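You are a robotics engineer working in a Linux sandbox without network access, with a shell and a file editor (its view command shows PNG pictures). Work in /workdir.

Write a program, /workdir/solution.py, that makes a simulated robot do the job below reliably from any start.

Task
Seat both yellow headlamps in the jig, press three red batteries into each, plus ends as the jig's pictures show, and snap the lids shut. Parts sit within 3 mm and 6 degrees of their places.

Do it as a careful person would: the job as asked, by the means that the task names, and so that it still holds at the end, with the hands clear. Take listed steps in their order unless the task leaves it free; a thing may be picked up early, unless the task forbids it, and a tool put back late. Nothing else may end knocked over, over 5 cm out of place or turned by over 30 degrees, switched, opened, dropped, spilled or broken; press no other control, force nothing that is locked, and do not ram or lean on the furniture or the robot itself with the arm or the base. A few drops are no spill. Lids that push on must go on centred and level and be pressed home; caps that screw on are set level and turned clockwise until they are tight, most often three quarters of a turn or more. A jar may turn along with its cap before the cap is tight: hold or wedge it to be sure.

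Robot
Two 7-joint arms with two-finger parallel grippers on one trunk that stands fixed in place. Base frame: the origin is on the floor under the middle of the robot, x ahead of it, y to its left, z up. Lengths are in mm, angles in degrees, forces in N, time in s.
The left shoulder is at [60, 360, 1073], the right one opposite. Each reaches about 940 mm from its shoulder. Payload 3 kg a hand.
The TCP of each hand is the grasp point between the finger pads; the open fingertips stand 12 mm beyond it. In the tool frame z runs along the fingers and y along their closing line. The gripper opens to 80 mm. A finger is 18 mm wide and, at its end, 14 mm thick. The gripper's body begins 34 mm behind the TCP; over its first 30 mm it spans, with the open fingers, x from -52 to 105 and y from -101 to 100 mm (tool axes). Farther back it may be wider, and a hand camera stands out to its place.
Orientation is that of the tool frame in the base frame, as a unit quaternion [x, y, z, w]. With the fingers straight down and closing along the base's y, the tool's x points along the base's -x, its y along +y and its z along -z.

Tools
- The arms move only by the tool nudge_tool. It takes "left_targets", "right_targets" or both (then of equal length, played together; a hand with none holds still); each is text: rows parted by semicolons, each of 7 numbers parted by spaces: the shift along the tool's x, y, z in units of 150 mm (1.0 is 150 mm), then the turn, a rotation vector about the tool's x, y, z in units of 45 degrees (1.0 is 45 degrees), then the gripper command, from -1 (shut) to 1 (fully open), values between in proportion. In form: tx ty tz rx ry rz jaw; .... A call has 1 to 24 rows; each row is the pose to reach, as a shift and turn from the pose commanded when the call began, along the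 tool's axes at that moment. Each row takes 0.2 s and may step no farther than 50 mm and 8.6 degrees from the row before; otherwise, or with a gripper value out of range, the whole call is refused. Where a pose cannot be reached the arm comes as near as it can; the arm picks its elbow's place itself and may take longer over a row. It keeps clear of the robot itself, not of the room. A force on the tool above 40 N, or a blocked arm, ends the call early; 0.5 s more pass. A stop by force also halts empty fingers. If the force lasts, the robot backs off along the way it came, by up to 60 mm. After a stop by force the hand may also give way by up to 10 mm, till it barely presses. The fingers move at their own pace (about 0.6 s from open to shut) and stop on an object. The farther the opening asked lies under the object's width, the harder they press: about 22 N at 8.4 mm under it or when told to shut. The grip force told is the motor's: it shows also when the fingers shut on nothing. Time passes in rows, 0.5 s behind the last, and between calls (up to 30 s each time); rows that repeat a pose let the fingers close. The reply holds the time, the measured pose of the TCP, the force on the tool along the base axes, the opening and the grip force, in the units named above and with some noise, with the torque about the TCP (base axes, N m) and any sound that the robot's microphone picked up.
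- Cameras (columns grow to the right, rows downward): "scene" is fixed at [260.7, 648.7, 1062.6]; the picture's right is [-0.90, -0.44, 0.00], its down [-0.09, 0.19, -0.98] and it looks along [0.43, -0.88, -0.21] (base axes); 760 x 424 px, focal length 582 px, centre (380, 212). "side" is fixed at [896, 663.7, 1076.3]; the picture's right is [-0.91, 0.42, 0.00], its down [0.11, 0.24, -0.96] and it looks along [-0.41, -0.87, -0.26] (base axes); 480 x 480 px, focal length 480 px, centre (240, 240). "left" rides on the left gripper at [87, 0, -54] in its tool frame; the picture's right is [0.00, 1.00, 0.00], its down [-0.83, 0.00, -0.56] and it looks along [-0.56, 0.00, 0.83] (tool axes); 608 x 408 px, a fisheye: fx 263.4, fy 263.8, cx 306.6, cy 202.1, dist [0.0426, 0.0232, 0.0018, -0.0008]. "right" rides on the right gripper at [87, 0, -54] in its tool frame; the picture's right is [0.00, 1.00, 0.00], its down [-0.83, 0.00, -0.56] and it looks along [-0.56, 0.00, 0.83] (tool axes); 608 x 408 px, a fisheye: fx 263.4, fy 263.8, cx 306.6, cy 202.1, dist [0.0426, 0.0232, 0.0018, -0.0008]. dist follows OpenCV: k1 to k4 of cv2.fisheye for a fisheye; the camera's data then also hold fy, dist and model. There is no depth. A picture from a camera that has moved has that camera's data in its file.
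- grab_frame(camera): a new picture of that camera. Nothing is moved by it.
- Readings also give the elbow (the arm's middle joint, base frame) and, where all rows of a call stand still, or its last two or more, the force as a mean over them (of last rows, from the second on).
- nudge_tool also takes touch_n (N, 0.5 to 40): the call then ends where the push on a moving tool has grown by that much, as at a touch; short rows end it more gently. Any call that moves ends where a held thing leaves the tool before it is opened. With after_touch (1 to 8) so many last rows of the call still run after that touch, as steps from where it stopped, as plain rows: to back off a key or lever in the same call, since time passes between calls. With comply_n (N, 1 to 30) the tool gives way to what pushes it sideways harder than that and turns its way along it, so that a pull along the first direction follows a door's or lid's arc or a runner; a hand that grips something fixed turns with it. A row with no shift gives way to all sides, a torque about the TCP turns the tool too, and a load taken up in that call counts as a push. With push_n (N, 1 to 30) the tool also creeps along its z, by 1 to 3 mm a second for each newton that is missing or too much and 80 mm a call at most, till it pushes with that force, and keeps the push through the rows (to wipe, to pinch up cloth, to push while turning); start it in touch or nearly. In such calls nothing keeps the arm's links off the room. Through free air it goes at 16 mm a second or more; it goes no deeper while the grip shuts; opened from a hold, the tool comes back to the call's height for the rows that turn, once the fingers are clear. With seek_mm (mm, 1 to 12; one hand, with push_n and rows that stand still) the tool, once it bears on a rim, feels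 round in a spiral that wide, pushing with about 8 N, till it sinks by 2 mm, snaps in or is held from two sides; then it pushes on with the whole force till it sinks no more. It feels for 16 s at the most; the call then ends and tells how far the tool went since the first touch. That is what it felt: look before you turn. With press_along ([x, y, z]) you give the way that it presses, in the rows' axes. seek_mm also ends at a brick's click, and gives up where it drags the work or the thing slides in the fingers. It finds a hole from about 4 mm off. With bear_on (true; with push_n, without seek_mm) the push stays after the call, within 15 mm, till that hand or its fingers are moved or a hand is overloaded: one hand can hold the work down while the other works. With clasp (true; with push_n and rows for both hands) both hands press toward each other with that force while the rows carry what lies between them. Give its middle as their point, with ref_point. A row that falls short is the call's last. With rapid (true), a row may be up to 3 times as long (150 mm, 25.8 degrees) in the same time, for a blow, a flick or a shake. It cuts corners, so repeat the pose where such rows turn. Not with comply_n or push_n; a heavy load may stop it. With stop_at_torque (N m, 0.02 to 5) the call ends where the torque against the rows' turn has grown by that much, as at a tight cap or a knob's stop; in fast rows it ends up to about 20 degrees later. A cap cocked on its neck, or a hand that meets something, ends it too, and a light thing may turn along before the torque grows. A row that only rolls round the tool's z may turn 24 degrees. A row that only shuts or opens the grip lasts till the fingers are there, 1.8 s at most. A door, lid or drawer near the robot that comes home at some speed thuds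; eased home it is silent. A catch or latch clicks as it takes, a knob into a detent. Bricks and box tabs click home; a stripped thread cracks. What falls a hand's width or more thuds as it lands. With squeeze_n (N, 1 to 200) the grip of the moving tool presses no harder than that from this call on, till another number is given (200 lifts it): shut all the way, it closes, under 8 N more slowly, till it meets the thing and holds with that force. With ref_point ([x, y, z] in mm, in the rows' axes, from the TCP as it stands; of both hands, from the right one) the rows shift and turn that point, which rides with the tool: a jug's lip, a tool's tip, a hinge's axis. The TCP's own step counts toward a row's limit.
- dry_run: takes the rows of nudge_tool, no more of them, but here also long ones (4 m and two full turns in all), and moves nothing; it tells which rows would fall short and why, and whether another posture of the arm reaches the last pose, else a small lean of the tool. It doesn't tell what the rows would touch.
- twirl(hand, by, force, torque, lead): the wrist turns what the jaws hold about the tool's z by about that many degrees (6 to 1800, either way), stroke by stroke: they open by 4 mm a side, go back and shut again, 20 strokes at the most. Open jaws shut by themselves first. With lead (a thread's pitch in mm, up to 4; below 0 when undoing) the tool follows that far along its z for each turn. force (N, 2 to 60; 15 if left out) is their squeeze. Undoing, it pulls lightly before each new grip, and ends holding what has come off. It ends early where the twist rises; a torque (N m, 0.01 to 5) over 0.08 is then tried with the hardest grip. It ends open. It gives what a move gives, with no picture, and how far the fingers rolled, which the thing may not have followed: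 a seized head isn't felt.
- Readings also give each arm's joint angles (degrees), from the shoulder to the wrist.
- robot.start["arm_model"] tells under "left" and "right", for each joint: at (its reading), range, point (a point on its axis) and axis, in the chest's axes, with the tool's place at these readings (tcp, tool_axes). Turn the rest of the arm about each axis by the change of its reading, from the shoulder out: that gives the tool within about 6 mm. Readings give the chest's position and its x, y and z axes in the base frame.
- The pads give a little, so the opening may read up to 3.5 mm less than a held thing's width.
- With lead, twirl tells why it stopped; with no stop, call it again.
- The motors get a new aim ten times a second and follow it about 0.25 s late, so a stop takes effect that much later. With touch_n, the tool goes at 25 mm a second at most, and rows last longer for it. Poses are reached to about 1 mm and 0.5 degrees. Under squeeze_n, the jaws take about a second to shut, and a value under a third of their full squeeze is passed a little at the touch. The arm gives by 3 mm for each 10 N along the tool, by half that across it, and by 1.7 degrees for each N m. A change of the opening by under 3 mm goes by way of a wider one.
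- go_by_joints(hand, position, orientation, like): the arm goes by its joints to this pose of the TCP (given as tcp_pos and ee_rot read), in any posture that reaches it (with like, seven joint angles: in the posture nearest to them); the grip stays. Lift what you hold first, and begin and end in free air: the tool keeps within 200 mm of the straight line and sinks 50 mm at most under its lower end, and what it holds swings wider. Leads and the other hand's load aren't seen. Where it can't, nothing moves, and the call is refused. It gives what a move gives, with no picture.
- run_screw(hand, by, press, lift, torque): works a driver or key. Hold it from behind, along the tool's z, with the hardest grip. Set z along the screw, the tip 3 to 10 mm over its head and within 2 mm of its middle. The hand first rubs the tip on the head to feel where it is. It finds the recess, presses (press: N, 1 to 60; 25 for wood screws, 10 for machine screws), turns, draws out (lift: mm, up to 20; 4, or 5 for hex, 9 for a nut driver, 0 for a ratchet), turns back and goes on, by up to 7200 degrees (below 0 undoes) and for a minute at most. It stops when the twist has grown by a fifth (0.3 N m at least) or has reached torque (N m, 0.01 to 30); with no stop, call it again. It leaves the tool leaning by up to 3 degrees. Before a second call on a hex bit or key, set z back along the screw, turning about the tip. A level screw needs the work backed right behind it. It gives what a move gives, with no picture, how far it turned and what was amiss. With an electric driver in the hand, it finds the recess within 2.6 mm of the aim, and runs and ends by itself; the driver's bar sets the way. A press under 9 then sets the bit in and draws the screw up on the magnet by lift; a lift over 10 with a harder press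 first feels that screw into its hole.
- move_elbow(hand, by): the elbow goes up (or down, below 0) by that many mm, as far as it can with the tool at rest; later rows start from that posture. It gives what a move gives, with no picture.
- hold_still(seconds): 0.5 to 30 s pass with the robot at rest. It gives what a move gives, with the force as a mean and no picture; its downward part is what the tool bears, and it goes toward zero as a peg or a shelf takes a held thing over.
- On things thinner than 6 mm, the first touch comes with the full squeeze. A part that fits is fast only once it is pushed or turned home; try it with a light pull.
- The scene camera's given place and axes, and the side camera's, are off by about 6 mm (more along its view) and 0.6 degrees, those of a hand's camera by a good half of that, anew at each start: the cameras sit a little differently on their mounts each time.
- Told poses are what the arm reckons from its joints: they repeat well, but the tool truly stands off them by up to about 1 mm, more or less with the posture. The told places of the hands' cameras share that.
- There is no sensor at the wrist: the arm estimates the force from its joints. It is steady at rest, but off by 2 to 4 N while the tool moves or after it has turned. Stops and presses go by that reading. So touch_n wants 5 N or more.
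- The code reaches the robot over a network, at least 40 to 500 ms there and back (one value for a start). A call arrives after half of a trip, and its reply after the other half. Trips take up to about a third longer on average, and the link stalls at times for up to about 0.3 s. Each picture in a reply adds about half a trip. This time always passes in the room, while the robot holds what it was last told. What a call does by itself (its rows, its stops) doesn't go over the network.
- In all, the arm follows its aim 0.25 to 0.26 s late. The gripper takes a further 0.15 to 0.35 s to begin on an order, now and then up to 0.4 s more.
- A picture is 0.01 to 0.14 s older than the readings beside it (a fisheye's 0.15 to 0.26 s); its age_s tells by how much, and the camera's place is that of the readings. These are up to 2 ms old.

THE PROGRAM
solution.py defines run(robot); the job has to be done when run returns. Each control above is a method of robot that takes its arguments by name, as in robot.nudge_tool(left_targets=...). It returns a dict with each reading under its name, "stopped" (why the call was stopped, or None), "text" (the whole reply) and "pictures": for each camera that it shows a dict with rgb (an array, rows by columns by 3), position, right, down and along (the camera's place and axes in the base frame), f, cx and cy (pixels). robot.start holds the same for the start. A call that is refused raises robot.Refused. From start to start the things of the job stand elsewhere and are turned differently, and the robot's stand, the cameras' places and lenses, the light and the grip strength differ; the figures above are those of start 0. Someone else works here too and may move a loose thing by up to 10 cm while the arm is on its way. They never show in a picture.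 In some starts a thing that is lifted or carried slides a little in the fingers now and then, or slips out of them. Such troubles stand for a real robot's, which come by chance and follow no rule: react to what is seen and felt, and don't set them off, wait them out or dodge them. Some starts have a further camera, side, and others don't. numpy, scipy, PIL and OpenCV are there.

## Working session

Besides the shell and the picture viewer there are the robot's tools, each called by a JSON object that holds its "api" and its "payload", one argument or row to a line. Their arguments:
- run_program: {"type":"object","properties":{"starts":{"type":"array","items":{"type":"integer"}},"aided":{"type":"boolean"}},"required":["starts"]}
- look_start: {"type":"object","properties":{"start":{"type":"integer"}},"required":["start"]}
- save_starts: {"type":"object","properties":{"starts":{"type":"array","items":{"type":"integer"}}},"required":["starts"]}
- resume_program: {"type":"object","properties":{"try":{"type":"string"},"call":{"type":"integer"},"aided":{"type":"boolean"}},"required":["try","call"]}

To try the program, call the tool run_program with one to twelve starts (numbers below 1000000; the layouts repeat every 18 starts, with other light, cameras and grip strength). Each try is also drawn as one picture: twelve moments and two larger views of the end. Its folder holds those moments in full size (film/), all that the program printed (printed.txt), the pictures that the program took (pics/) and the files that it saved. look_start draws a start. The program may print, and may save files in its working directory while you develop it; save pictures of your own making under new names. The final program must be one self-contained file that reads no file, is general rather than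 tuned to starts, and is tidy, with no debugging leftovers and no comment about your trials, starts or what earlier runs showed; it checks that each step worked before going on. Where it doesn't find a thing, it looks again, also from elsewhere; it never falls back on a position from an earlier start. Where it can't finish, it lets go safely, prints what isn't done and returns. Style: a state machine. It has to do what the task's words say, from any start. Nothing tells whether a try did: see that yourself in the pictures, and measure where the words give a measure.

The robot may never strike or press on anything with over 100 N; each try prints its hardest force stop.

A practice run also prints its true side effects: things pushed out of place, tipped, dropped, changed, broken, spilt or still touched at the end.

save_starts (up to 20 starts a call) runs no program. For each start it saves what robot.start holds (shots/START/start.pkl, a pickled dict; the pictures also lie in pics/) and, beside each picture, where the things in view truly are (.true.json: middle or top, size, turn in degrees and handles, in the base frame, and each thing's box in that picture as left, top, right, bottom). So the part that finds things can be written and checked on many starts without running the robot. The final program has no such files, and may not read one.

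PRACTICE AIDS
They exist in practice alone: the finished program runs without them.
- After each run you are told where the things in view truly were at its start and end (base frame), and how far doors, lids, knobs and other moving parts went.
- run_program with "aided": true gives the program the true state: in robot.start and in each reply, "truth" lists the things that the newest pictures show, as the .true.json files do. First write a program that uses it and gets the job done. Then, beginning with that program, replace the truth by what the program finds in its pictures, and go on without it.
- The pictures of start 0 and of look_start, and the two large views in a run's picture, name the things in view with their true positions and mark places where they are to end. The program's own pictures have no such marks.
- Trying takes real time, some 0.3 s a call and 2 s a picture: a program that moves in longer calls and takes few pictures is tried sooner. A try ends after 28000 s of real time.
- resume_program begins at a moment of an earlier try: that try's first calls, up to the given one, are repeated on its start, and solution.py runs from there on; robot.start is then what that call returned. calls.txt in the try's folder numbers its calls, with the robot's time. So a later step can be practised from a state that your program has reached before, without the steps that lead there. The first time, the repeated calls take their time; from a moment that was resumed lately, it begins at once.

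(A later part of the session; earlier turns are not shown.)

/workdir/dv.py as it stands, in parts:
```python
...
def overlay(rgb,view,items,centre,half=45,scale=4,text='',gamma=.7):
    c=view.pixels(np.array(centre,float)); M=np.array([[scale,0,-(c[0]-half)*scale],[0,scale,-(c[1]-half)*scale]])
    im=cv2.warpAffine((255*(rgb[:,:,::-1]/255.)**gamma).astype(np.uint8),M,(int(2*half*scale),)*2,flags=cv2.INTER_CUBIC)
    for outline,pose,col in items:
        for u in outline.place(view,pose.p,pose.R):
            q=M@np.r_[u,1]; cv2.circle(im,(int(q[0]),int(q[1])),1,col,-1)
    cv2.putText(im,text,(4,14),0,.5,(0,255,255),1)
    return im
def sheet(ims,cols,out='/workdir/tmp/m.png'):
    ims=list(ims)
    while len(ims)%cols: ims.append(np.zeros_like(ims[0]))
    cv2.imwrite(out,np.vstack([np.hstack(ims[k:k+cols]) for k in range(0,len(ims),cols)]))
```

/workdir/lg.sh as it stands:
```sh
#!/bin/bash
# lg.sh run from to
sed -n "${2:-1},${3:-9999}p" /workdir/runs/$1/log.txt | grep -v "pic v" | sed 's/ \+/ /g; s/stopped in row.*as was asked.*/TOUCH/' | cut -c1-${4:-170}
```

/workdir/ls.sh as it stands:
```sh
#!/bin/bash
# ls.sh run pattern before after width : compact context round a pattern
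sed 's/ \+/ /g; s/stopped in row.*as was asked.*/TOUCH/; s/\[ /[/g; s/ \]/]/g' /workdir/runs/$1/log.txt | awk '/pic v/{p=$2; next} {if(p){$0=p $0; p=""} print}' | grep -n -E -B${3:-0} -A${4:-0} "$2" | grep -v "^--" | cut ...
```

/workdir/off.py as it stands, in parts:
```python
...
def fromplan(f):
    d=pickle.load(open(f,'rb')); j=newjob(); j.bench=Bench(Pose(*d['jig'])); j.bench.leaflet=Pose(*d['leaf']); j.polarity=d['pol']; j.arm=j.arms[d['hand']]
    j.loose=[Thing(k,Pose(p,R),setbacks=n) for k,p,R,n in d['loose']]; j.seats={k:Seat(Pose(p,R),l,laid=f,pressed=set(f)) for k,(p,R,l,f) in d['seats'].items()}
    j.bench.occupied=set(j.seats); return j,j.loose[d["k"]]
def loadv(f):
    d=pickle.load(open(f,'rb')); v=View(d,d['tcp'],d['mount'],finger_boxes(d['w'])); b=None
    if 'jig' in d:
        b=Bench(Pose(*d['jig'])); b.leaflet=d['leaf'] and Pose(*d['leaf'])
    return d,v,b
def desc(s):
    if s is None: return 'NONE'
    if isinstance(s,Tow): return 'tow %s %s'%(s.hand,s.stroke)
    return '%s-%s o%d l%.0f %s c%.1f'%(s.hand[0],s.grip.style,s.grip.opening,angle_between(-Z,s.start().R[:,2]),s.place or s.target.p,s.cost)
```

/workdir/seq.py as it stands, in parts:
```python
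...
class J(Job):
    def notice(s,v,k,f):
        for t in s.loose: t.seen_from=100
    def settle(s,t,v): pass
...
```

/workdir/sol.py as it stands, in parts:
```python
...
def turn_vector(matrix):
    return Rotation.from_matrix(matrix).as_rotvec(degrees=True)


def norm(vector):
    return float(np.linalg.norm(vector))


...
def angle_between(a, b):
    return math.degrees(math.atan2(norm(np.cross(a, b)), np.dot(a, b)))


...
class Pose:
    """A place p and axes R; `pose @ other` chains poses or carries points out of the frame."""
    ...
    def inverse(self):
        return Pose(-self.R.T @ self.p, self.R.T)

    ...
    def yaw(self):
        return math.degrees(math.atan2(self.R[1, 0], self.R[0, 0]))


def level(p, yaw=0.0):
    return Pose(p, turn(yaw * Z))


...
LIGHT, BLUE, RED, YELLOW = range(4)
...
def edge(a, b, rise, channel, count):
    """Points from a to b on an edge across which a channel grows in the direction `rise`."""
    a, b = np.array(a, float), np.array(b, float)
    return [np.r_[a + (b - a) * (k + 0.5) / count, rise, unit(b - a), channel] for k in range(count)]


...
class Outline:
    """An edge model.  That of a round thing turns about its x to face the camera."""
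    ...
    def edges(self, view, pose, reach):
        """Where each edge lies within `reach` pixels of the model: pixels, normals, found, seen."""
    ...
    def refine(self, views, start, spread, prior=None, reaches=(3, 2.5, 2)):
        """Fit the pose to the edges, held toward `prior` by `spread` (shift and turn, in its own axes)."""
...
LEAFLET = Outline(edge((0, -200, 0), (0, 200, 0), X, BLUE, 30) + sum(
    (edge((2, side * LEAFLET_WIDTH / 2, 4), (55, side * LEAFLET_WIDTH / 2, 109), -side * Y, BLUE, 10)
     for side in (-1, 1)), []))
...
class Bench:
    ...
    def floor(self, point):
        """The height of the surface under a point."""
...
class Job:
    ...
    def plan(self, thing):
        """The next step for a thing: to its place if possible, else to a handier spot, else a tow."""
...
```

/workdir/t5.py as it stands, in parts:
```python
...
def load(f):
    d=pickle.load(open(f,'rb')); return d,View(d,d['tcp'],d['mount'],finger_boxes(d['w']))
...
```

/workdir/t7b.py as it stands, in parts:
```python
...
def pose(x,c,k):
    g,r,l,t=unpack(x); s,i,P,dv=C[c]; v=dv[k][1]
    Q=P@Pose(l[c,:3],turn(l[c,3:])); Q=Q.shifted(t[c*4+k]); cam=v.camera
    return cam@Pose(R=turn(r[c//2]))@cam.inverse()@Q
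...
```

```bash
cd /workdir; ./ls.sh 022_start5 "^(v[0-9]+)?(choose|search|locate)" 0 0 260 | head -24; echo; ./ls.sh 022_start8 "track (JIG|OPEN|RIM)|!!|seek" 0 0 200 | head -24
```

```text
1:locate 
11:locate 
17:v008search 
20:v010choose@24 [('b', 825, -212, 757, 0), ('b', 620, -103, 747, 0), ('b', 622, -94, 757, 0), ('b', 644, -275, 746, 0), ('b', 697, -248, 756, 0), ('b', 830, -15, 747, 0), ('b', 580, 49, 745, 0), ('l', 653, 228, 773, 0), ('l', 560, -8, 778, 0), ('l', 791, 266,
27:choose@26 [('b', 620, -103, 747, 0), ('b', 622, -94, 757, 0), ('b', 644, -275, 746, 0), ('b', 697, -248, 756, 0), ('b', 580, 49, 745, 0), ('l', 653, 228, 773, 0), ('l', 560, -8, 778, 0), ('l', 791, 266, 768, 0), ('b', 816, -19, 750, 1), ('b', 824, -210, 756
31:v012choose@28 [('b', 620, -103, 747, 0), ('b', 622, -94, 757, 0), ('b', 644, -275, 746, 0), ('b', 697, -248, 756, 0), ('l', 653, 228, 773, 0), ('l', 791, 266, 768, 0), ('b', 816, -19, 750, 1), ('b', 824, -210, 756, 0), ('b', 579, 51, 745, 0)]
58:choose@46 [('b', 620, -103, 747, 0), ('b', 622, -94, 757, 0), ('b', 644, -275, 746, 0), ('b', 697, -248, 756, 0), ('b', 816, -19, 750, 1), ('b', 824, -210, 756, 0), ('b', 579, 51, 745, 0), ('l', 791, 263, 767, 0)]
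83:choose@62 [('b', 620, -103, 747, 0), ('b', 622, -94, 757, 0), ('b', 644, -275, 746, 0), ('b', 697, -248, 756, 0), ('b', 816, -19, 750, 1), ('b', 824, -210, 756, 0), ('b', 579, 51, 745, 0)]
105:choose@76 [('b', 623, -104, 746, 0), ('b', 622, -94, 757, 0), ('b', 644, -275, 746, 0), ('b', 697, -248, 756, 0), ('b', 816, -19, 750, 1), ('b', 824, -210, 756, 0)]
113:choose@78 [('b', 623, -104, 746, 0), ('b', 622, -94, 757, 0), ('b', 644, -275, 746, 0), ('b', 697, -248, 756, 0), ('b', 816, -19, 750, 1), ('b', 824, -210, 756, 0), ('b', 834, -23, 745, 0)]
119:choose@82 [('b', 623, -104, 746, 0), ('b', 622, -94, 757, 0), ('b', 644, -275, 746, 0), ('b', 697, -248, 756, 0), ('b', 816, -19, 750, 1), ('b', 824, -210, 756, 0), ('b', 834, -23, 745, 0)]
127:choose@84 [('b', 623, -104, 746, 0), ('b', 622, -94, 757, 0), ('b', 644, -275, 746, 0), ('b', 697, -248, 756, 0), ('b', 816, -19, 750, 1), ('b', 824, -210, 756, 0), ('b', 833, -23, 745, 0)]
131:v026choose@86 [('b', 623, -104, 746, 0), ('b', 622, -94, 757, 0), ('b', 644, -275, 746, 0), ('b', 697, -248, 756, 0), ('b', 824, -210, 756, 0), ('b', 816, -21, 746, 1)]
155:choose@102 [('b', 623, -104, 746, 0), ('b', 622, -94, 757, 0), ('b', 644, -274, 745, 0), ('b', 816, -21, 746, 1), ('b', 702, -263, 745, 0)]
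163:choose@104 [('b', 623, -104, 746, 0), ('b', 622, -94, 757, 0), ('b', 644, -274, 745, 0), ('b', 816, -21, 746, 1), ('b', 702, -263, 745, 0), ('b', 835, -16, 746, 0)]
169:choose@108 [('b', 623, -104, 746, 0), ('b', 622, -94, 757, 0), ('b', 644, -274, 745, 0), ('b', 816, -21, 746, 1), ('b', 702, -263, 745, 0), ('b', 835, -16, 746, 0)]
177:choose@110 [('b', 623, -104, 746, 0), ('b', 622, -94, 757, 0), ('b', 644, -274, 745, 0), ('b', 816, -21, 746, 1), ('b', 702, -263, 745, 0), ('b', 835, -16, 745, 0)]
181:v032choose@112 [('b', 623, -104, 746, 0), ('b', 622, -94, 757, 0), ('b', 644, -274, 745, 0), ('b', 702, -263, 745, 0), ('b', 819, -20, 752, 1), ('b', 708, -250, 757, 0)]
204:choose@127 [('b', 644, -274, 745, 0), ('b', 702, -263, 745, 0), ('b', 819, -20, 752, 1), ('b', 708, -250, 757, 0)]
213:choose@129 [('b', 644, -274, 745, 0), ('b', 702, -263, 745, 0), ('b', 819, -20, 752, 1), ('b', 708, -250, 757, 0)]
219:choose@133 [('b', 644, -274, 745, 0), ('b', 702, -263, 745, 0), ('b', 819, -20, 752, 1), ('b', 708, -250, 757, 0)]
228:choose@135 [('b', 644, -274, 745, 0), ('b', 702, -263, 745, 0), ('b', 819, -20, 752, 1), ('b', 708, -250, 757, 0)]
232:v038choose@137 [('b', 819, -20, 752, 1), ('b', 703, -261, 745, 0), ('b', 646, -272, 746, 0)]
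267:choose@160 [('b', 819, -20, 752, 1), ('b', 646, -272, 746, 0)]

30:v011 track OPEN_LAMP [735. 19.1 820.3] d [-0.7 -0. 0.4] [-0. 0.8 0.1] sup 0.69 TRUE [735.0, 19.0, 809.0] y90.0 t0
31: track JIG [718.9 -29.4 767.1] d [0.1 0.8 0.] [-0. 0. 0.1] sup 1.00 TRUE [718.0, -30.0, 762.0] y-90.0 t0
36: seek ["left joints allow a turn about the tool's z of: [260.0, -100.0]", 'the left tool went since the first touch: [-8.0, 1.8, -1.4]']
40:v012 track OPEN_LAMP [727.7 22.1 788.9] d [-8.5 1.5 0.8] [-0. -2.1 1.6] sup 0.58 TRUE [728.0, 21.0, 777.0] y92.0 t0
41: !! Setback('the headlamp does not sit in its pocket')
58:v015 track OPEN_LAMP [733.4 -79.7 821.2] d [-1.6 -0. 0.4] [0. -0.1 -0.1] sup 0.67 TRUE [734.0, -80.0, 810.0] y89.0 t1
59: track JIG [713.7 -29.8 767.1] d [-5.2 -0.4 0.] [-0. 0. 1.9] sup 0.98 TRUE [712.0, -30.0, 762.0] y-88.0 t0
66:v016 track OPEN_LAMP [733. -79.2 787.9] d [0.3 -0. -0.2] [0. -1.4 0.] sup 0.53 TRUE [732.0, -80.0, 777.0] y92.0 t0
67: track RIM [733. -79.2 788.] d [0.3 -0. -0.1] [0. 0. 0.] sup 0.46 TRUE [732.0, -80.0, 777.0] y92.0 t0
83:v019 track OPEN_LAMP [728.1 21.3 822.] d [-1.2 0.2 1.3] [0. 0.9 -0.4] sup 0.72 TRUE [728.0, 21.0, 811.0] y92.0 t1
84: track JIG [713.9 -29.8 767.1] d [0.1 0. 0.] [-0. 0. 0.2] sup 1.00 TRUE [712.0, -30.0, 762.0] y-88.0 t0
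89: seek ["left joints allow a turn about the tool's z of: [260.0, -100.0]", 'the left tool went since the first touch: [-5.4, 1.1, -2.0]']
93:v020 track OPEN_LAMP [723.6 20.9 788.3] d [-5.7 0.3 0.1] [2.3 -2. 2.2] sup 0.55 TRUE [723.0, 20.0, 777.0] y95.0 t0
94: !! Setback('the headlamp does not sit in its pocket')
111:v023 track OPEN_LAMP [728.6 20.7 820.2] d [-0.9 -0.1 0.5] [-0. 0.7 0.3] sup 0.73 TRUE [729.0, 20.0, 809.0] y93.0 t0
112: track JIG [710.6 -30.9 767.1] d [-3.3 -1. -0.] [0. -0. 2.] sup 1.00 TRUE [709.0, -31.0, 762.0] y-86.0 t0
119:v024 track OPEN_LAMP [723.8 19.5 788.1] d [-0.5 -0.6 -0.1] [2.7 -2. -0.1] sup 0.48 TRUE [724.0, 19.0, 777.0] y94.0 t0
120: track RIM [723.9 19.7 788.2] d [-0.4 -0.4 0.1] [0.1 0. -0.4] sup 0.41 TRUE [724.0, 19.0, 777.0] y94.0 t0
137: track RIM [724.4 19.8 787.9] d [0.1 -0.4 -0.2] [0.1 0.3 0.1] sup 0.64 TRUE [724.0, 19.0, 777.0] y94.0 t0
146:v028 track RIM [724.5 19.7 788.4] d [0.3 -0.5 0.3] [-0. -0. 0.2] sup 0.62 TRUE [724.0, 19.0, 777.0] y94.0 t0
160:v029 track RIM [724.3 19.5 788.2] d [-0. -0.7 0.1] [-0. 0. 0.3] sup 0.63 TRUE [724.0, 19.0, 777.0] y94.0 t0
203: track RIM [724.5 19.3 788.1] d [0.2 -0.9 0.] [-0. -0. -0.1] sup 0.58 TRUE [724.0, 19.0, 777.0] y94.0 t0
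212:v036 track RIM [724.5 19.3 788.3] d [0.2 -0.9 0.2] [-0. -0. 0.2] sup 0.63 TRUE [724.0, 19.0, 777.0] y94.0 t0
227:v037 track RIM [724.3 19.5 788.3] d [0. -0.7 0.2] [-0. 0. 0.] sup 0.65 TRUE [724.0, 19.0, 777.0] y94.0 t0
```

```bash
cd /workdir && cat off.py dv.py; ./ls.sh 022_start7 "!!" 8 0 190 | head -70
```

```text
import sol
from sol import *
import pickle,time,sys,types
np.set_printoptions(precision=1,suppress=True,linewidth=190)
START=pickle.load(open('/workdir/shots/0/start.pkl','rb'))
def newjob():
    j=Job(types.SimpleNamespace(start=START,Refused=KeyError)); j.arm=j.arms['right']; return j
def fromplan(f):
    d=pickle.load(open(f,'rb')); j=newjob(); j.bench=Bench(Pose(*d['jig'])); j.bench.leaflet=Pose(*d['leaf']); j.polarity=d['pol']; j.arm=j.arms[d['hand']]
    j.loose=[Thing(k,Pose(p,R),setbacks=n) for k,p,R,n in d['loose']]; j.seats={k:Seat(Pose(p,R),l,laid=f,pressed=set(f)) for k,(p,R,l,f) in d['seats'].items()}
    j.bench.occupied=set(j.seats); return j,j.loose[d["k"]]
def loadv(f):
    d=pickle.load(open(f,'rb')); v=View(d,d['tcp'],d['mount'],finger_boxes(d['w'])); b=None
    if 'jig' in d:
        b=Bench(Pose(*d['jig'])); b.leaflet=d['leaf'] and Pose(*d['leaf'])
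    return d,v,b
def desc(s):
    if s is None: return 'NONE'
    if isinstance(s,Tow): return 'tow %s %s'%(s.hand,s.stroke)
    return '%s-%s o%d l%.0f %s c%.1f'%(s.hand[0],s.grip.style,s.grip.opening,angle_between(-Z,s.start().R[:,2]),s.place or s.target.p,s.cost)
import numpy as np,cv2
def overlay(rgb,view,items,centre,half=45,scale=4,text='',gamma=.7):
    c=view.pixels(np.array(centre,float)); M=np.array([[scale,0,-(c[0]-half)*scale],[0,scale,-(c[1]-half)*scale]])
    im=cv2.warpAffine((255*(rgb[:,:,::-1]/255.)**gamma).astype(np.uint8),M,(int(2*half*scale),)*2,flags=cv2.INTER_CUBIC)
    for outline,pose,col in items:
        for u in outline.place(view,pose.p,pose.R):
            q=M@np.r_[u,1]; cv2.circle(im,(int(q[0]),int(q[1])),1,col,-1)
    cv2.putText(im,text,(4,14),0,.5,(0,255,255),1)
    return im
def sheet(ims,cols,out='/workdir/tmp/m.png'):
    ims=list(ims)
    while len(ims)%cols: ims.append(np.zeros_like(ims[0]))
    cv2.imwrite(out,np.vstack([np.hstack(ims[k:k+cols]) for k in range(0,len(ims),cols)]))
319- #178 t=372 r [899.7 -302.5 856.2] yaw 3 lean 12 f [-3.5 -6.2 1.7] w 80.0 e-340 
320-v046 plan right ends open 57 (1, 2) cost 2.2 0.3s
321-aim 
322- #180 t=374 r [866.4 -300.6 786.9] yaw 3 lean 10 f [-2.9 -4.4 0.] w 56.9 e-340 
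323-v047 tri [868.5 -300.8 744.9] -> [868.1 -301.1 745.7] yaw 92 tilt 3 [88. 98.] TRUE [868.0, -301.0, 745.0] y93.0 t150
324- #182 t=376 r [867.2 -300.9 769.9] yaw 3 lean 10 f [-3.5 -5.3 -0.4] w 56.9 e-340 
325-grasp 
326- #183 t=378 r [867.8 -301.4 765.3] yaw 3 lean 10 f [1.6 -1. 0.5] w 56.9 e-339 TOUCH
327: !! Setback('the fingers met something on their way to the battery')
335-v048 plan right ends open 57 (1, 2) cost 2.2 0.2s
336-aim 
337- #188 t=393 r [861.2 -298.9 873.9] yaw 17 lean 9 f [0.7 0.2 0.7] w 56.9 e-343 
338- #189 t=395 r [864.8 -302.5 785.3] yaw 3 lean 10 f [-0.1 0.9 -0.6] w 56.9 e-339 
339-v049 tri [867. -302. 744.9] -> [868. -301.6 745.4] yaw 88 tilt 3 [82. 57.] TRUE [868.0, -301.0, 745.0] y93.0 t150
340- #191 t=397 r [867.4 -301.3 770.5] yaw -1 lean 10 f [-0.2 0.2 0.9] w 56.9 e-335 
341-grasp 
342- #192 t=398 r [867. -301.3 757.2] yaw -1 lean 10 f [-1. 0.6 3.5] w 56.9 e-336 
343: !! Setback('the fingers met something on their way to the battery')
349- #194 t=405 r [846.2 -356.2 845.4] yaw -91 lean 12 f [-0.3 -4.4 -0.3] w 80.0 e-324 
350-v050 plan right ends open 57 (1, 2) cost 2.2 0.2s
351-aim 
352- #196 t=410 r [867.6 -301.6 786.1] yaw 3 lean 10 f [0.5 0. 0.7] w 56.9 e-338 
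353-v051 tri [868.7 -301.5 744.9] -> [868.5 -301.3 745.7] yaw 92 tilt 1 [98. 75.] TRUE [868.0, -301.0, 745.0] y93.0 t150
354- #198 t=412 r [867.1 -301.2 769.6] yaw 3 lean 10 f [-0.4 0.6 -0.6] w 56.9 e-338 
355-grasp 
356- #199 t=414 r [867.1 -301. 757.3] yaw 3 lean 10 f [-2.1 0.3 3.7] w 56.9 e-337 
357: !! Setback('the fingers met something on their way to the battery')
363- #201 t=417 r [899.3 -300.6 857.2] yaw 2 lean 12 f [0.9 -0.4 0.3] w 80.0 e-338 
364-v052 plan right ends open 57 (1, 2) cost 2.2 0.3s
365-aim 
366- #203 t=419 r [866.9 -300.9 785.9] yaw 4 lean 10 f [1.2 0.6 0.2] w 56.9 e-339 
367-v053 tri [868.4 -300.7 744.9] -> [868.1 -300.9 745.8] yaw 94 tilt 0 [92. 100.] TRUE [868.0, -301.0, 745.0] y93.0 t150
368- #205 t=421 r [866.7 -300.8 770.] yaw 4 lean 10 f [0.9 -0.2 0.4] w 56.9 e-339 
369-grasp 
370- #206 t=423 r [867.6 -301.2 758.5] yaw 4 lean 10 f [-0.2 -0.2 -0.5] w 56.9 e-338 TOUCH
371: !! Setback('the fingers met something on their way to the battery')
376- plan right ends open 57 (1, 2) cost 2.2 0.3s
377- #208 t=430 r [826.9 -281.1 873.7] yaw 133 lean 1 f [2.2 4.3 -0.1] w 80.0 e-372 
378- #209 t=432 r [821. -277.8 847.7] yaw 154 lean 0 f [2. 4.5 -1.6] w 80.0 e-376 
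379-v054 plan right ends open 57 (1, 2) cost 2.2 0.2s
380-aim 
381- #211 t=438 r [860.8 -300.1 872.8] yaw 17 lean 9 f [1.5 0.5 0.3] w 56.9 e-342 
382- #212 t=440 r [865.1 -301.5 785.9] yaw 3 lean 10 f [1. -0.3 -1.] w 56.9 e-336 
383-v055 tri [866.9 -302. 744.9] -> [868. -301.3 745.7] yaw 88 tilt 4 [98. 25.] TRUE [868.0, -301.0, 745.0] y93.0 t150
384: !! Setback('the battery is not where it was a moment ago')
389- #214 t=442 r [897.6 -302.2 857.2] yaw 2 lean 12 f [0. -0.4 -0.6] w 80.0 e-339 
390-v056 plan right ends open 57 (1, 2) cost 2.2 0.2s
391-aim 
392- #216 t=445 r [866.8 -300.8 786.8] yaw 3 lean 10 f [-0.5 -0.6 -0.5] w 56.9 e-337 
393-v057 tri [868.4 -300.6 744.9] -> [868. -301.2 745.8] yaw 94 tilt 3 [92. 78.] TRUE [868.0, -301.0, 745.0] y93.0 t150
394- #218 t=446 r [866.2 -301. 769.6] yaw 4 lean 10 f [-0.6 -0.5 0.] w 56.9 e-337 
395-grasp 
396- #219 t=448 r [867.8 -301.7 756.6] yaw 4 lean 10 f [-0.1 -0.7 3.9] w 56.9 e-337 
397: !! Setback('the fingers met something on their way to the battery')
```

```bash
cd /workdir && ./lg.sh 022_start5 20 32 220; ls runs/022_start5/plan* | head -5; cat t11.py; cat > t30.py <<'E'
from off import *
import glob
for f in ['plan010','plan011','plan060']:
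    try: j,t=fromplan('runs/022_start5/%s.pkl'%f)
    except Exception as e: print(e); continue
    print(f,t.pose.p,t.pose.yaw(),angle_between(t.pose.R[:,2],Z),'leaf',j.bench.leaflet.p,j.bench.leaflet.yaw(),[(x.kind[0],x.pose.p) for x in j.loose if norm(x.pose.p-t.pose.p)<80])
    print(desc(j.plan(t)))
for f in ['v011','v060']:
    d,v,b=loadv('runs/022_start5/%s.pkl'%f); print([(t['name'],t['centre'],t.get('yaw'),t.get('tilt')) for t in d['truth'] if 'batt' in t['name'] and 'spring' not in t['name']])
E
python t30.py
```

```text
 #17 t=26 l [578. 183. 958.8] yaw -15 lean 0 f [ 0.9 -0.6 0.5] w 80.1 e331 
 #18 t=28 l [ 449.9 350.4 1030.4] yaw 0 lean 0 f [ 1. -0.6 -0.8] w 80.1 e353 
 #19 t=31 r [682.6 -2. 866.1] yaw 60 lean 0 f [-3.4 2.5 -4.3] w 80.1 e-254 
search 
 #21 t=41 r [627. 51.9 942.5] yaw 90 lean 0 f [-4.8 0.9 -5.3] w 80.1 e-255 
 #23 t=46 r [747.5 36.5 942. ] yaw 150 lean 0 f [-6.7 2. -7.6] w 80.1 e-228 
choose@24 [('b', 825, -212, 757, 0), ('b', 620, -103, 747, 0), ('b', 622, -94, 757, 0), ('b', 644, -275, 746, 0), ('b', 697, -248, 756, 0), ('b', 830, -15, 747, 0), ('b', 580, 49, 745, 0), ('l', 653, 228, 773, 0), ('l', 
look [830.2 -14.7 746.7]
 plan NONE
runs/022_start5/plan010.pkl
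runs/022_start5/plan011.pkl
runs/022_start5/plan012.pkl
runs/022_start5/plan013.pkl
runs/022_start5/plan016.pkl
from seq import *
names=['table','board','jig']+['cradle']*12+['rim']*2+['leaf','leafback']
def why(pl,hand,tool,body):
    r=pl.reaches[hand]
    if r.spare(tool)<0 or r.spare(tool.shifted(HOVER*Z))<0: return 'R%.0f'%r.spare(tool)
    if not r.allows(tool): return 'J'
    out=[]
    for i,b in enumerate(carried(tool,body)):
        for k,o in enumerate(pl.tight):
            c=clearance([b],[o],1)
            if c<.2: out.append('%d-%s%.0f'%(i,names[k] if k<len(names) else 'thing',c))
    return ' '.join(out) or 'ok'
if __name__=='__main__':
  for s in (17,2):
    j=newjob(); j.bench,j.loose=world(s); t=[t for t in j.loose if t.kind=='battery' and t.pose.p[0]>820 and t.pose.p[1]<-200][0]
    j.loose=[t]; pl=j.planner(ignore=t); print(s,desc(pl.tow(t)))
    for local,stroke,shift in tows('battery'):
        if abs(shift[0]-(-45 if s==17 else 0))<1 and shift[1]<=0:
            tool=t.pose@local; lean,yaw,_=pl.reaches['right'].split(tool)
            w=[why(pl,'right',tool.shifted(k*(t.pose.R@stroke)),hand_boxes(0)) for k in (0,1)]
            if w[0][0] not in 'RJ' and len(w[0])<30: print('  ',local.p,'yaw %.0f lean %.0f'%(yaw,norm(lean)),w)
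plan010 [830.2 -14.7 746.7] -167.5311497090545 3.2508408110012175 leaf [873.2 -17.4 740.8] -2.2474845673914396 [('b', array([830.2, -14.7, 746.7]))]
NONE
plan011 [559.5  -8.1 778.4] 174.9106428657178 3.3587446277529422 leaf [873.2 -17.4 740.8] -2.2474845673914396 [('b', array([580.4,  49.4, 745.1])), ('l', array([559.5,  -8.1, 778.4]))]
r-lamp o80 l3 (0,) c0.0
plan060 [817.6 -18.6 755.7] -166.30297217840754 0.7013083720743977 leaf [873.2 -17.4 740.8] -2.2474845673914396 [('b', array([816.2, -19.5, 751.6])), ('b', array([817.6, -18.6, 755.7]))]
NONE
[('lithium battery', [580.0, 50.0, 745.0], 147.0, 0), ('lithium battery', [823.0, -212.0, 756.0], -98.0, 0), ('lithium battery', [702.0, -262.0, 745.0], 5.0, 0), ('lithium battery', [644.0, -272.0, 745.0], 1.0, 0), ('lithium battery', [621.0, -94.0, 756.0], 23.0, 0), ('lithium battery', [818.0, -19.0, 756.0], -166.0, 0)]
[('lithium battery', [736.0, 69.0, 782.0], -90.0, 0), ('lithium battery', [736.0, -31.0, 782.0], -90.0, 0), ('lithium battery', [747.0, -29.0, 782.0], 90.0, 1), ('lithium battery', [724.0, 70.0, 782.0], 90.0, 2), ('lithium battery', [724.0, -29.0, 782.0], 90.0, 5), ('lithium battery', [818.0, -19.0, 756.0], -167.0, 0)]
```

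```bash
cd /workdir && cat > t31.py <<'E'
import pickle,glob,sys,numpy as np
run=sys.argv[1]; near=np.array(eval(sys.argv[2])); last=None
for f in sorted(glob.glob('runs/%s/v*.pkl'%run)):
    d=pickle.load(open(f,'rb'))
    c=[(t['centre'],t.get('yaw')) for t in d['truth'] if t['name']=='lithium battery' and np.linalg.norm(np.array(t['centre'])[:2]-near)<70]
    if c and c!=last: print(f[-8:-4],d['state'],d['tcp'].round(),c); last=c
E
python t31.py 022_start7 "(840,-302)"; ./lg.sh 022_start7 397 425 170
```

```text
v001 locate [ 584.  198. 1066.] [([825.0, -304.0, 756.0], 75.0)]
v013 seat_lamp [ 808. -131.  901.] [([868.0, -301.0, 745.0], 93.0)]
 plan right ends open 57 (1, 2) cost 2.2 0.1s
 #194 t=405 r [ 846.2 -356.2 845.4] yaw -91 lean 12 f [-0.3 -4.4 -0.3] w 80.0 e-324 
 plan right ends open 57 (1, 2) cost 2.2 0.2s
aim 
 #196 t=410 r [ 867.6 -301.6 786.1] yaw 3 lean 10 f [0.5 0. 0.7] w 56.9 e-338 
 tri [ 868.7 -301.5 744.9] -> [ 868.5 -301.3 745.7] yaw 92 tilt 1 [98. 75.] TRUE [868.0, -301.0, 745.0] y93.0 t150
 #198 t=412 r [ 867.1 -301.2 769.6] yaw 3 lean 10 f [-0.4 0.6 -0.6] w 56.9 e-338 
grasp 
 #199 t=414 r [ 867.1 -301. 757.3] yaw 3 lean 10 f [-2.1 0.3 3.7] w 56.9 e-337 
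 !! Setback('the fingers met something on their way to the battery')
recover 
 #200 t=415 r [ 866.9 -301.8 786.8] yaw 3 lean 10 f [ 0.7 -0.6 -0.7] w 56.9 e-338 
choose@200 [('b', 869, -301, 745, 3)]
look [ 868.9 -301.4 744.9]
 plan right ends open 57 (1, 2) cost 2.2 0.2s
 #201 t=417 r [ 899.3 -300.6 857.2] yaw 2 lean 12 f [ 0.9 -0.4 0.3] w 80.0 e-338 
 plan right ends open 57 (1, 2) cost 2.2 0.3s
aim 
 #203 t=419 r [ 866.9 -300.9 785.9] yaw 4 lean 10 f [1.2 0.6 0.2] w 56.9 e-339 
 tri [ 868.4 -300.7 744.9] -> [ 868.1 -300.9 745.8] yaw 94 tilt 0 [ 92. 100.] TRUE [868.0, -301.0, 745.0] y93.0 t150
 #205 t=421 r [ 866.7 -300.8 770. ] yaw 4 lean 10 f [ 0.9 -0.2 0.4] w 56.9 e-339 
grasp 
 #206 t=423 r [ 867.6 -301.2 758.5] yaw 4 lean 10 f [-0.2 -0.2 -0.5] w 56.9 e-338 TOUCH
 !! Setback('the fingers met something on their way to the battery')
recover 
```

```bash
cd /workdir && cat > t32.py <<'E'
from off import *
from dv import *
ims=[]
for f in ['022_start7/v046','022_start7/v047','022_start7/v050','022_start5/v060']:
    d,v,b=loadv('runs/%s.pkl'%f); c=(868,-301,745) if '7/' in f else (830,-19,750)
    print(b.leaflet.p,b.leaflet.yaw(),b.jig.p, [t['name'] for t in d['truth']][:3])
    ims.append(overlay(d['rgb'],v,[(LEAFLET,b.leaflet,(0,0,255))],c,half=110,scale=2.2,text=f))
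sheet(ims,2)
E
python t32.py; ./ls.sh 022_start7 "!!" 0 22 150 | tail -22
```

```text
[ 881.4 -180.6  739.6] 0.20635870608938942 [719.3 -80.2 766.6] ['winter headlamp', 'lithium battery', 'lithium battery']
[ 881.4 -180.6  739.6] 0.20635870608938942 [719.3 -80.2 766.6] ['winter headlamp', 'lithium battery', 'lithium battery']
[ 881.4 -180.6  739.6] 0.20635870608938942 [719.3 -80.2 766.6] ['winter headlamp', 'lithium battery', 'lithium battery']
[873.2 -17.4 740.8] -2.2474845673914396 [718.   19.6 767.8] ['winter headlamp', 'lithium battery', 'lithium battery']
398-recover 
399- #220 t=450 r [867.5 -301.5 786.3] yaw 4 lean 10 f [0.5 -0.7 -0.7] w 56.9 e-337 
400-choose@220 [('b', 868, -301, 745, 6)]
401-look [868.5 -301.2 744.9]
402- plan right ends open 57 (1, 2) cost 2.2 0.3s
403- #221 t=455 r [839.2 -256.7 873.3] yaw 124 lean 0 f [4.2 5.2 0.5] w 80.0 e-348 
404- #222 t=456 r [838.9 -257. 848.6] yaw 124 lean 0 f [2.3 5.7 -0.6] w 80.0 e-348 
405-v058 plan right ends open 57 (1, 2) cost 2.2 0.3s
406-aim 
407- #224 t=462 r [865.4 -301.7 829.7] yaw 3 lean 10 f [1. -0.6 -0.3] w 56.9 e-337 
408- #225 t=463 r [865.3 -301.6 786.4] yaw 3 lean 10 f [1.1 0.2 0.1] w 56.9 e-336 
409-v059 tri [867. -301.7 744.9] -> [868.3 -301.3 744.6] yaw 89 tilt 7 [82. 70.] TRUE [868.0, -301.0, 745.0] y93.0 t150
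410- #227 t=465 r [866.3 -301.8 770.4] yaw -1 lean 10 f [0.5 -0.3 -0.5] w 56.9 e-334 
411-grasp 
412- #228 t=467 r [866.3 -301.3 754.1] yaw -1 lean 10 f [0.3 0.3 -0.9] w 56.9 e-333 
413- #229 t=469 r [866.6 -301.4 754.1] yaw -1 lean 10 f [0.4 0.3 -0.2] w 44.1 e-333 
414- #230 t=470 r [866.4 -301.3 786.6] yaw -1 lean 10 f [0.2 0.7 -0.6] w 44.1 e-333 
415-carry 
416- #231 t=474 r [749.1 -30.4 831.7] yaw -1 lean 0 f [0.7 -0.4 -1.] w 44.1 e-228 
417-v060 track BATTERY [749.6 -30.6 822.3] d [-0.2 -0.5 0.2] [-0. 0.2 0.1] sup 0.85 TRUE [749.0, -30.0, 822.0] y93.0 t160
418- track RIM [736.7 -30.5 788.] d [0.1 -0.3 0.4] [-0. 0.4 -0.6] sup 0.60 TRUE [736.0, -31.0, 777.0] y89.0 t0
419-lay_battery 
```

View /workdir/tmp/m.png

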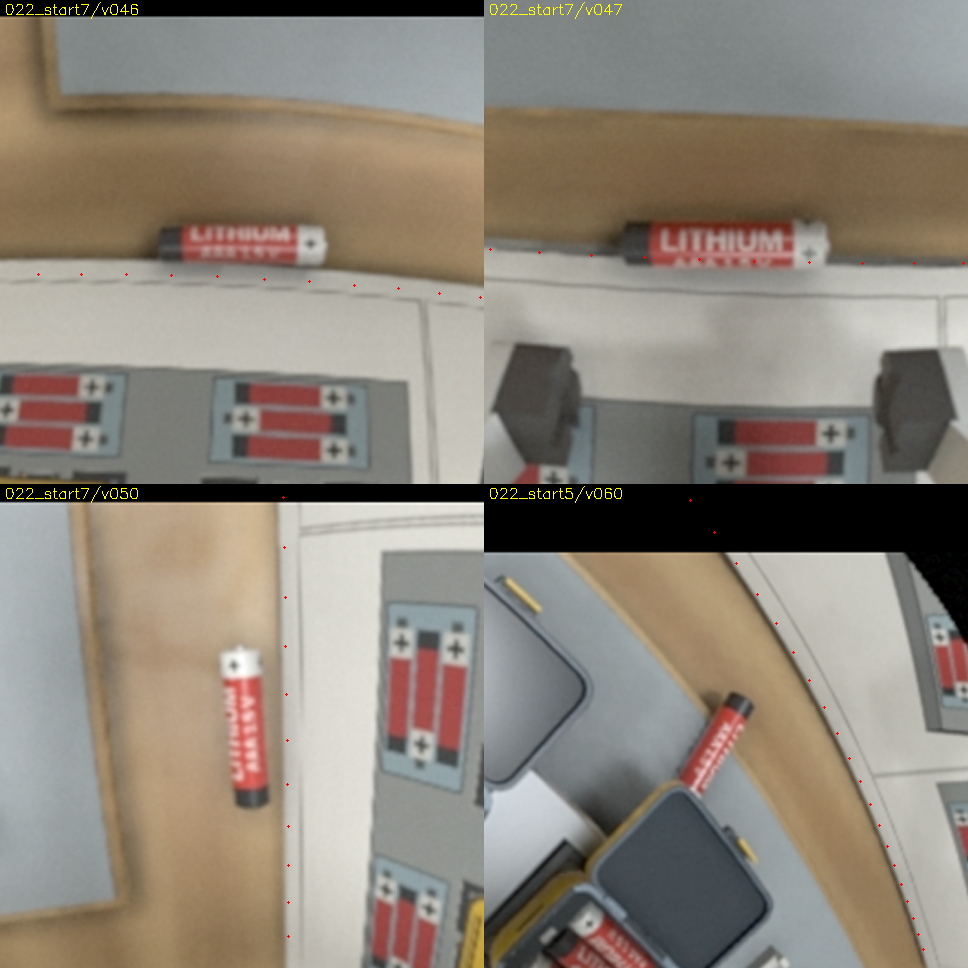

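```bash
cd /workdir && sed -n 27,36p runs/022_start5/log.txt | cut -c1-200; cat > t33.py <<'E'
from off import *
# fit the lower edge's x and z from views from both sides
vs=[loadv('runs/022_start7/v%03d.pkl'%k) for k in (46,47,48,49,50,51,54,58)]
b=vs[0][2]; print(b.leaflet.p,b.table.p)
E=Outline(edge((0,-200,0),(0,-40,0),X,BLUE,40))
for d,v,_ in vs:
    p,s=E.refine([v],b.leaflet,np.r_[5,0,0,0,0,0],reaches=(8,5,3))
    c=b.leaflet.inverse()@v.camera.p
    print((b.leaflet.inverse()@p.p)[0].round(1),s.round(2),'cam',c,'slope %.2f'%(c[0]/c[2]))
p,s=E.refine([v for _,v,_ in vs],b.leaflet@Pose((-3,0,2)),np.r_[5,0,5,0,0,1],reaches=(6,4,3)); print(b.leaflet.inverse()@p.p,s)
E
python t33.py
```

```text
     pic v009
     #23 t=46 r [747.5  36.5 942. ] yaw 150 lean 0 f [-6.7  2.  -7.6] w 80.1 e-228  
     pic v010
choose@24 [('b', 825, -212, 757, 0), ('b', 620, -103, 747, 0), ('b', 622, -94, 757, 0), ('b', 644, -275, 746, 0), ('b', 697, -248, 756, 0), ('b', 830, -15, 747, 0), ('b', 580, 49, 745, 0), ('l', 653, 
look [830.2 -14.7 746.7]
     plan NONE
     #25 t=51 r [777.9 -14.5 849.8] yaw 180 lean 0 f [-6.8  2.2 -7.8] w 80.1 e-251  
     pic v011
     plan NONE
  !! Setback('no arm can get at the battery')
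[ 881.4 -180.6  739.6] [719.3 -80.2 739.6]
-4.2 [0.8] cam [ -80.2 -123.1  150.8] slope -0.53
1.3 [0.6] cam [-112.4 -120.1   84.4] slope -1.33
-7.5 [1.] cam [  16.4 -140.1  162.5] slope 0.10
2.4 [0.7] cam [-113.9 -122.3   83.2] slope -1.37
-1.2 [1.] cam [-40.8 -87.4 160.5] slope -0.25
5.8 [1.] cam [-111.2 -120.9   83.6] slope -1.33
-3.5 [1.] cam [  17.1 -139.7  161.8] slope 0.11
-2.4 [1.] cam [   2.7 -152.9  162.2] slope 0.02
[-3.  -0.   3.7] [0.1 0.4 0.4 0.6 0.4 0.  1.  0.5]
```

```bash
cd /workdir && cat > t34.py <<'E'
from off import *
import glob
for run in ('022_start7','022_start5','022_start6','022_start8'):
    vs=[loadv(f) for f in sorted(glob.glob('runs/%s/v*.pkl'%run))]
    b=vs[-1][2]
    O=Outline(edge((0, -200, 0), (0, 200, 0), X, BLUE, 30) + sum((edge((4, side * 210, 8), (125, side * 210, 248), -side * Y, BLUE, 20) for side in (-1, 1)), [])+edge((134,-200,265),(134,200,265),-Z,BLUE,20))
    use=[v for _,v,_ in vs if O.edges(v,b.leaflet,3)[3].mean()>0.35][:25]
    p,s=O.refine(use,b.leaflet@Pose((-3.5,0,3.5)),np.r_[5,5,5,0,3,1],reaches=(6,4,3,2)); D=b.leaflet.inverse()@p
    print(run,len(use),D.p,turn_vector(D.R),s.mean().round(2))
j,t=fromplan('runs/022_start5/plan010.pkl'); d,v,b=loadv('runs/022_start5/v011.pkl')
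j.notice(v,'battery',300); print(t.pose.p,angle_between(t.pose.R[:,2],Z),j.bench.floor(t.pose.p)); j.settle(t,[v]); print(t.pose.p,desc(j.plan(t)))
t.pose=level((818,-19,756.2),-166); print(desc(j.plan(t)))
E
python t34.py; sed -n 1,40p seq.py
```

```text
022_start7 15 [-3.6 -2.8  5.6] [0.  2.6 0.3] 0.46
022_start5 14 [-3.  -0.   3.8] [-0.   2.6 -0.1] 0.62
022_start6 9 [-6.6  3.1  4.6] [ 0.   3.1 -0.2] 0.55
022_start8 22 [-8.8  0.7  6.2] [0.  3.2 0.3] 0.81
[815.7 -19.  750.3] 7.008440896124564 751.8394853092676
[815.7 -19.  750.3] NONE
r-sides o24 l25 [ 692.2 -150.3  757.1] c7.0
"""Dry run of the state machine on perfect knowledge."""
import sol
from off import *
L=pickle.load(open('tmp/layouts.pkl','rb')); C=pickle.load(open('tmp/leaflets.pkl','rb'))
TRUE_LEAF={0:(952,-63,-91),2:(1023,-96,-92),14:(1004,70,-93),17:(944,29,-89)}
def world(s):
    tj=np.array([t for t in L[s] if t['name']=='lamp jig'][0]['centre'])*[1,1,0]+[0,0,767]
    bench=Bench(Pose(tj)); bench.leaflet=Pose(np.r_[C[s][2][0][:2],740],C[s][2][1]); things=[]
    if s in TRUE_LEAF: x,y,a=TRUE_LEAF[s]; bench.leaflet=level((x,y,740),a+90)@Pose((-96.5,0,0))
    for t in L[s]:
        if t['name']=='winter headlamp':
            lid=min((u for u in L[s] if u['name']=='winter headlamp lid'),key=lambda u:norm(np.array(u['pivot'])-t['centre']))
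            y=unit(np.array(lid['axis'])); h=np.array(lid['handles'][0])-lid['pivot']; h-=y*(h@y)
            x=turn(-2.7*y)@unit(h); R=np.stack([x,y,np.cross(x,y)],1)
            if t['tilt']<2: R=turn((t['yaw']-90)*Z)
            things.append(Thing('lamp',Pose(np.array(t['centre'])+R[:,2]*10.5+[0,0,.4],R)))
        if t['name']=='lithium battery':
            p=level(np.array(t['centre'])+[0,0,.25],t['yaw']); h=t['foot_top_z'][1]-t['foot_top_z'][0]
            if h>18:
                a=math.degrees(math.asin((h-13)/44.5)); sg=1 if bench.floor(p@(22,0,0))>bench.floor(p@(-22,0,0)) else -1
                p=p@Pose(R=turn(-sg*a*Y))
            things.append(Thing('battery',p))
    return bench,things
class FV:
    def without(s,b): return s
def play(self,poses,jaw=None,**o):
    self.jaw=self.jaw if jaw is None else jaw; self.tool=poses[-1]; self.width=self.jaw; self.reply={'text':'click','stopped':None}
    for p in poses:
        if self.reach.spare(p)<-3: print('   reach',self.reach.spare(p))
Arm.fold=lambda s:setattr(s,'tool',s.reach.rest); Arm.play=play; Arm.view=lambda s,p=None:FV(); Arm.holds=lambda s,w:True
sol.triangulate=lambda o,v,p:(p,np.ones(2)); Outline.track=lambda s,v,e,sp:(e,1)
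class J(Job):
    def notice(s,v,k,f):
        for t in s.loose: t.seen_from=100
    def settle(s,t,v): pass
    def shows_battery(s,v,p): return p[1] in s.seats[p[0]].laid
    def locate(s): return State.CHOOSE
    def search(s): return State.GIVE_UP
    def aim(s):
        r=Job.aim(s); s.out.append('%s %s: %s'%(s.thing.kind[0],(s.bench.jig.inverse()@s.thing.pose.p)[:2].round().astype(int),desc(s.step))); return r
```

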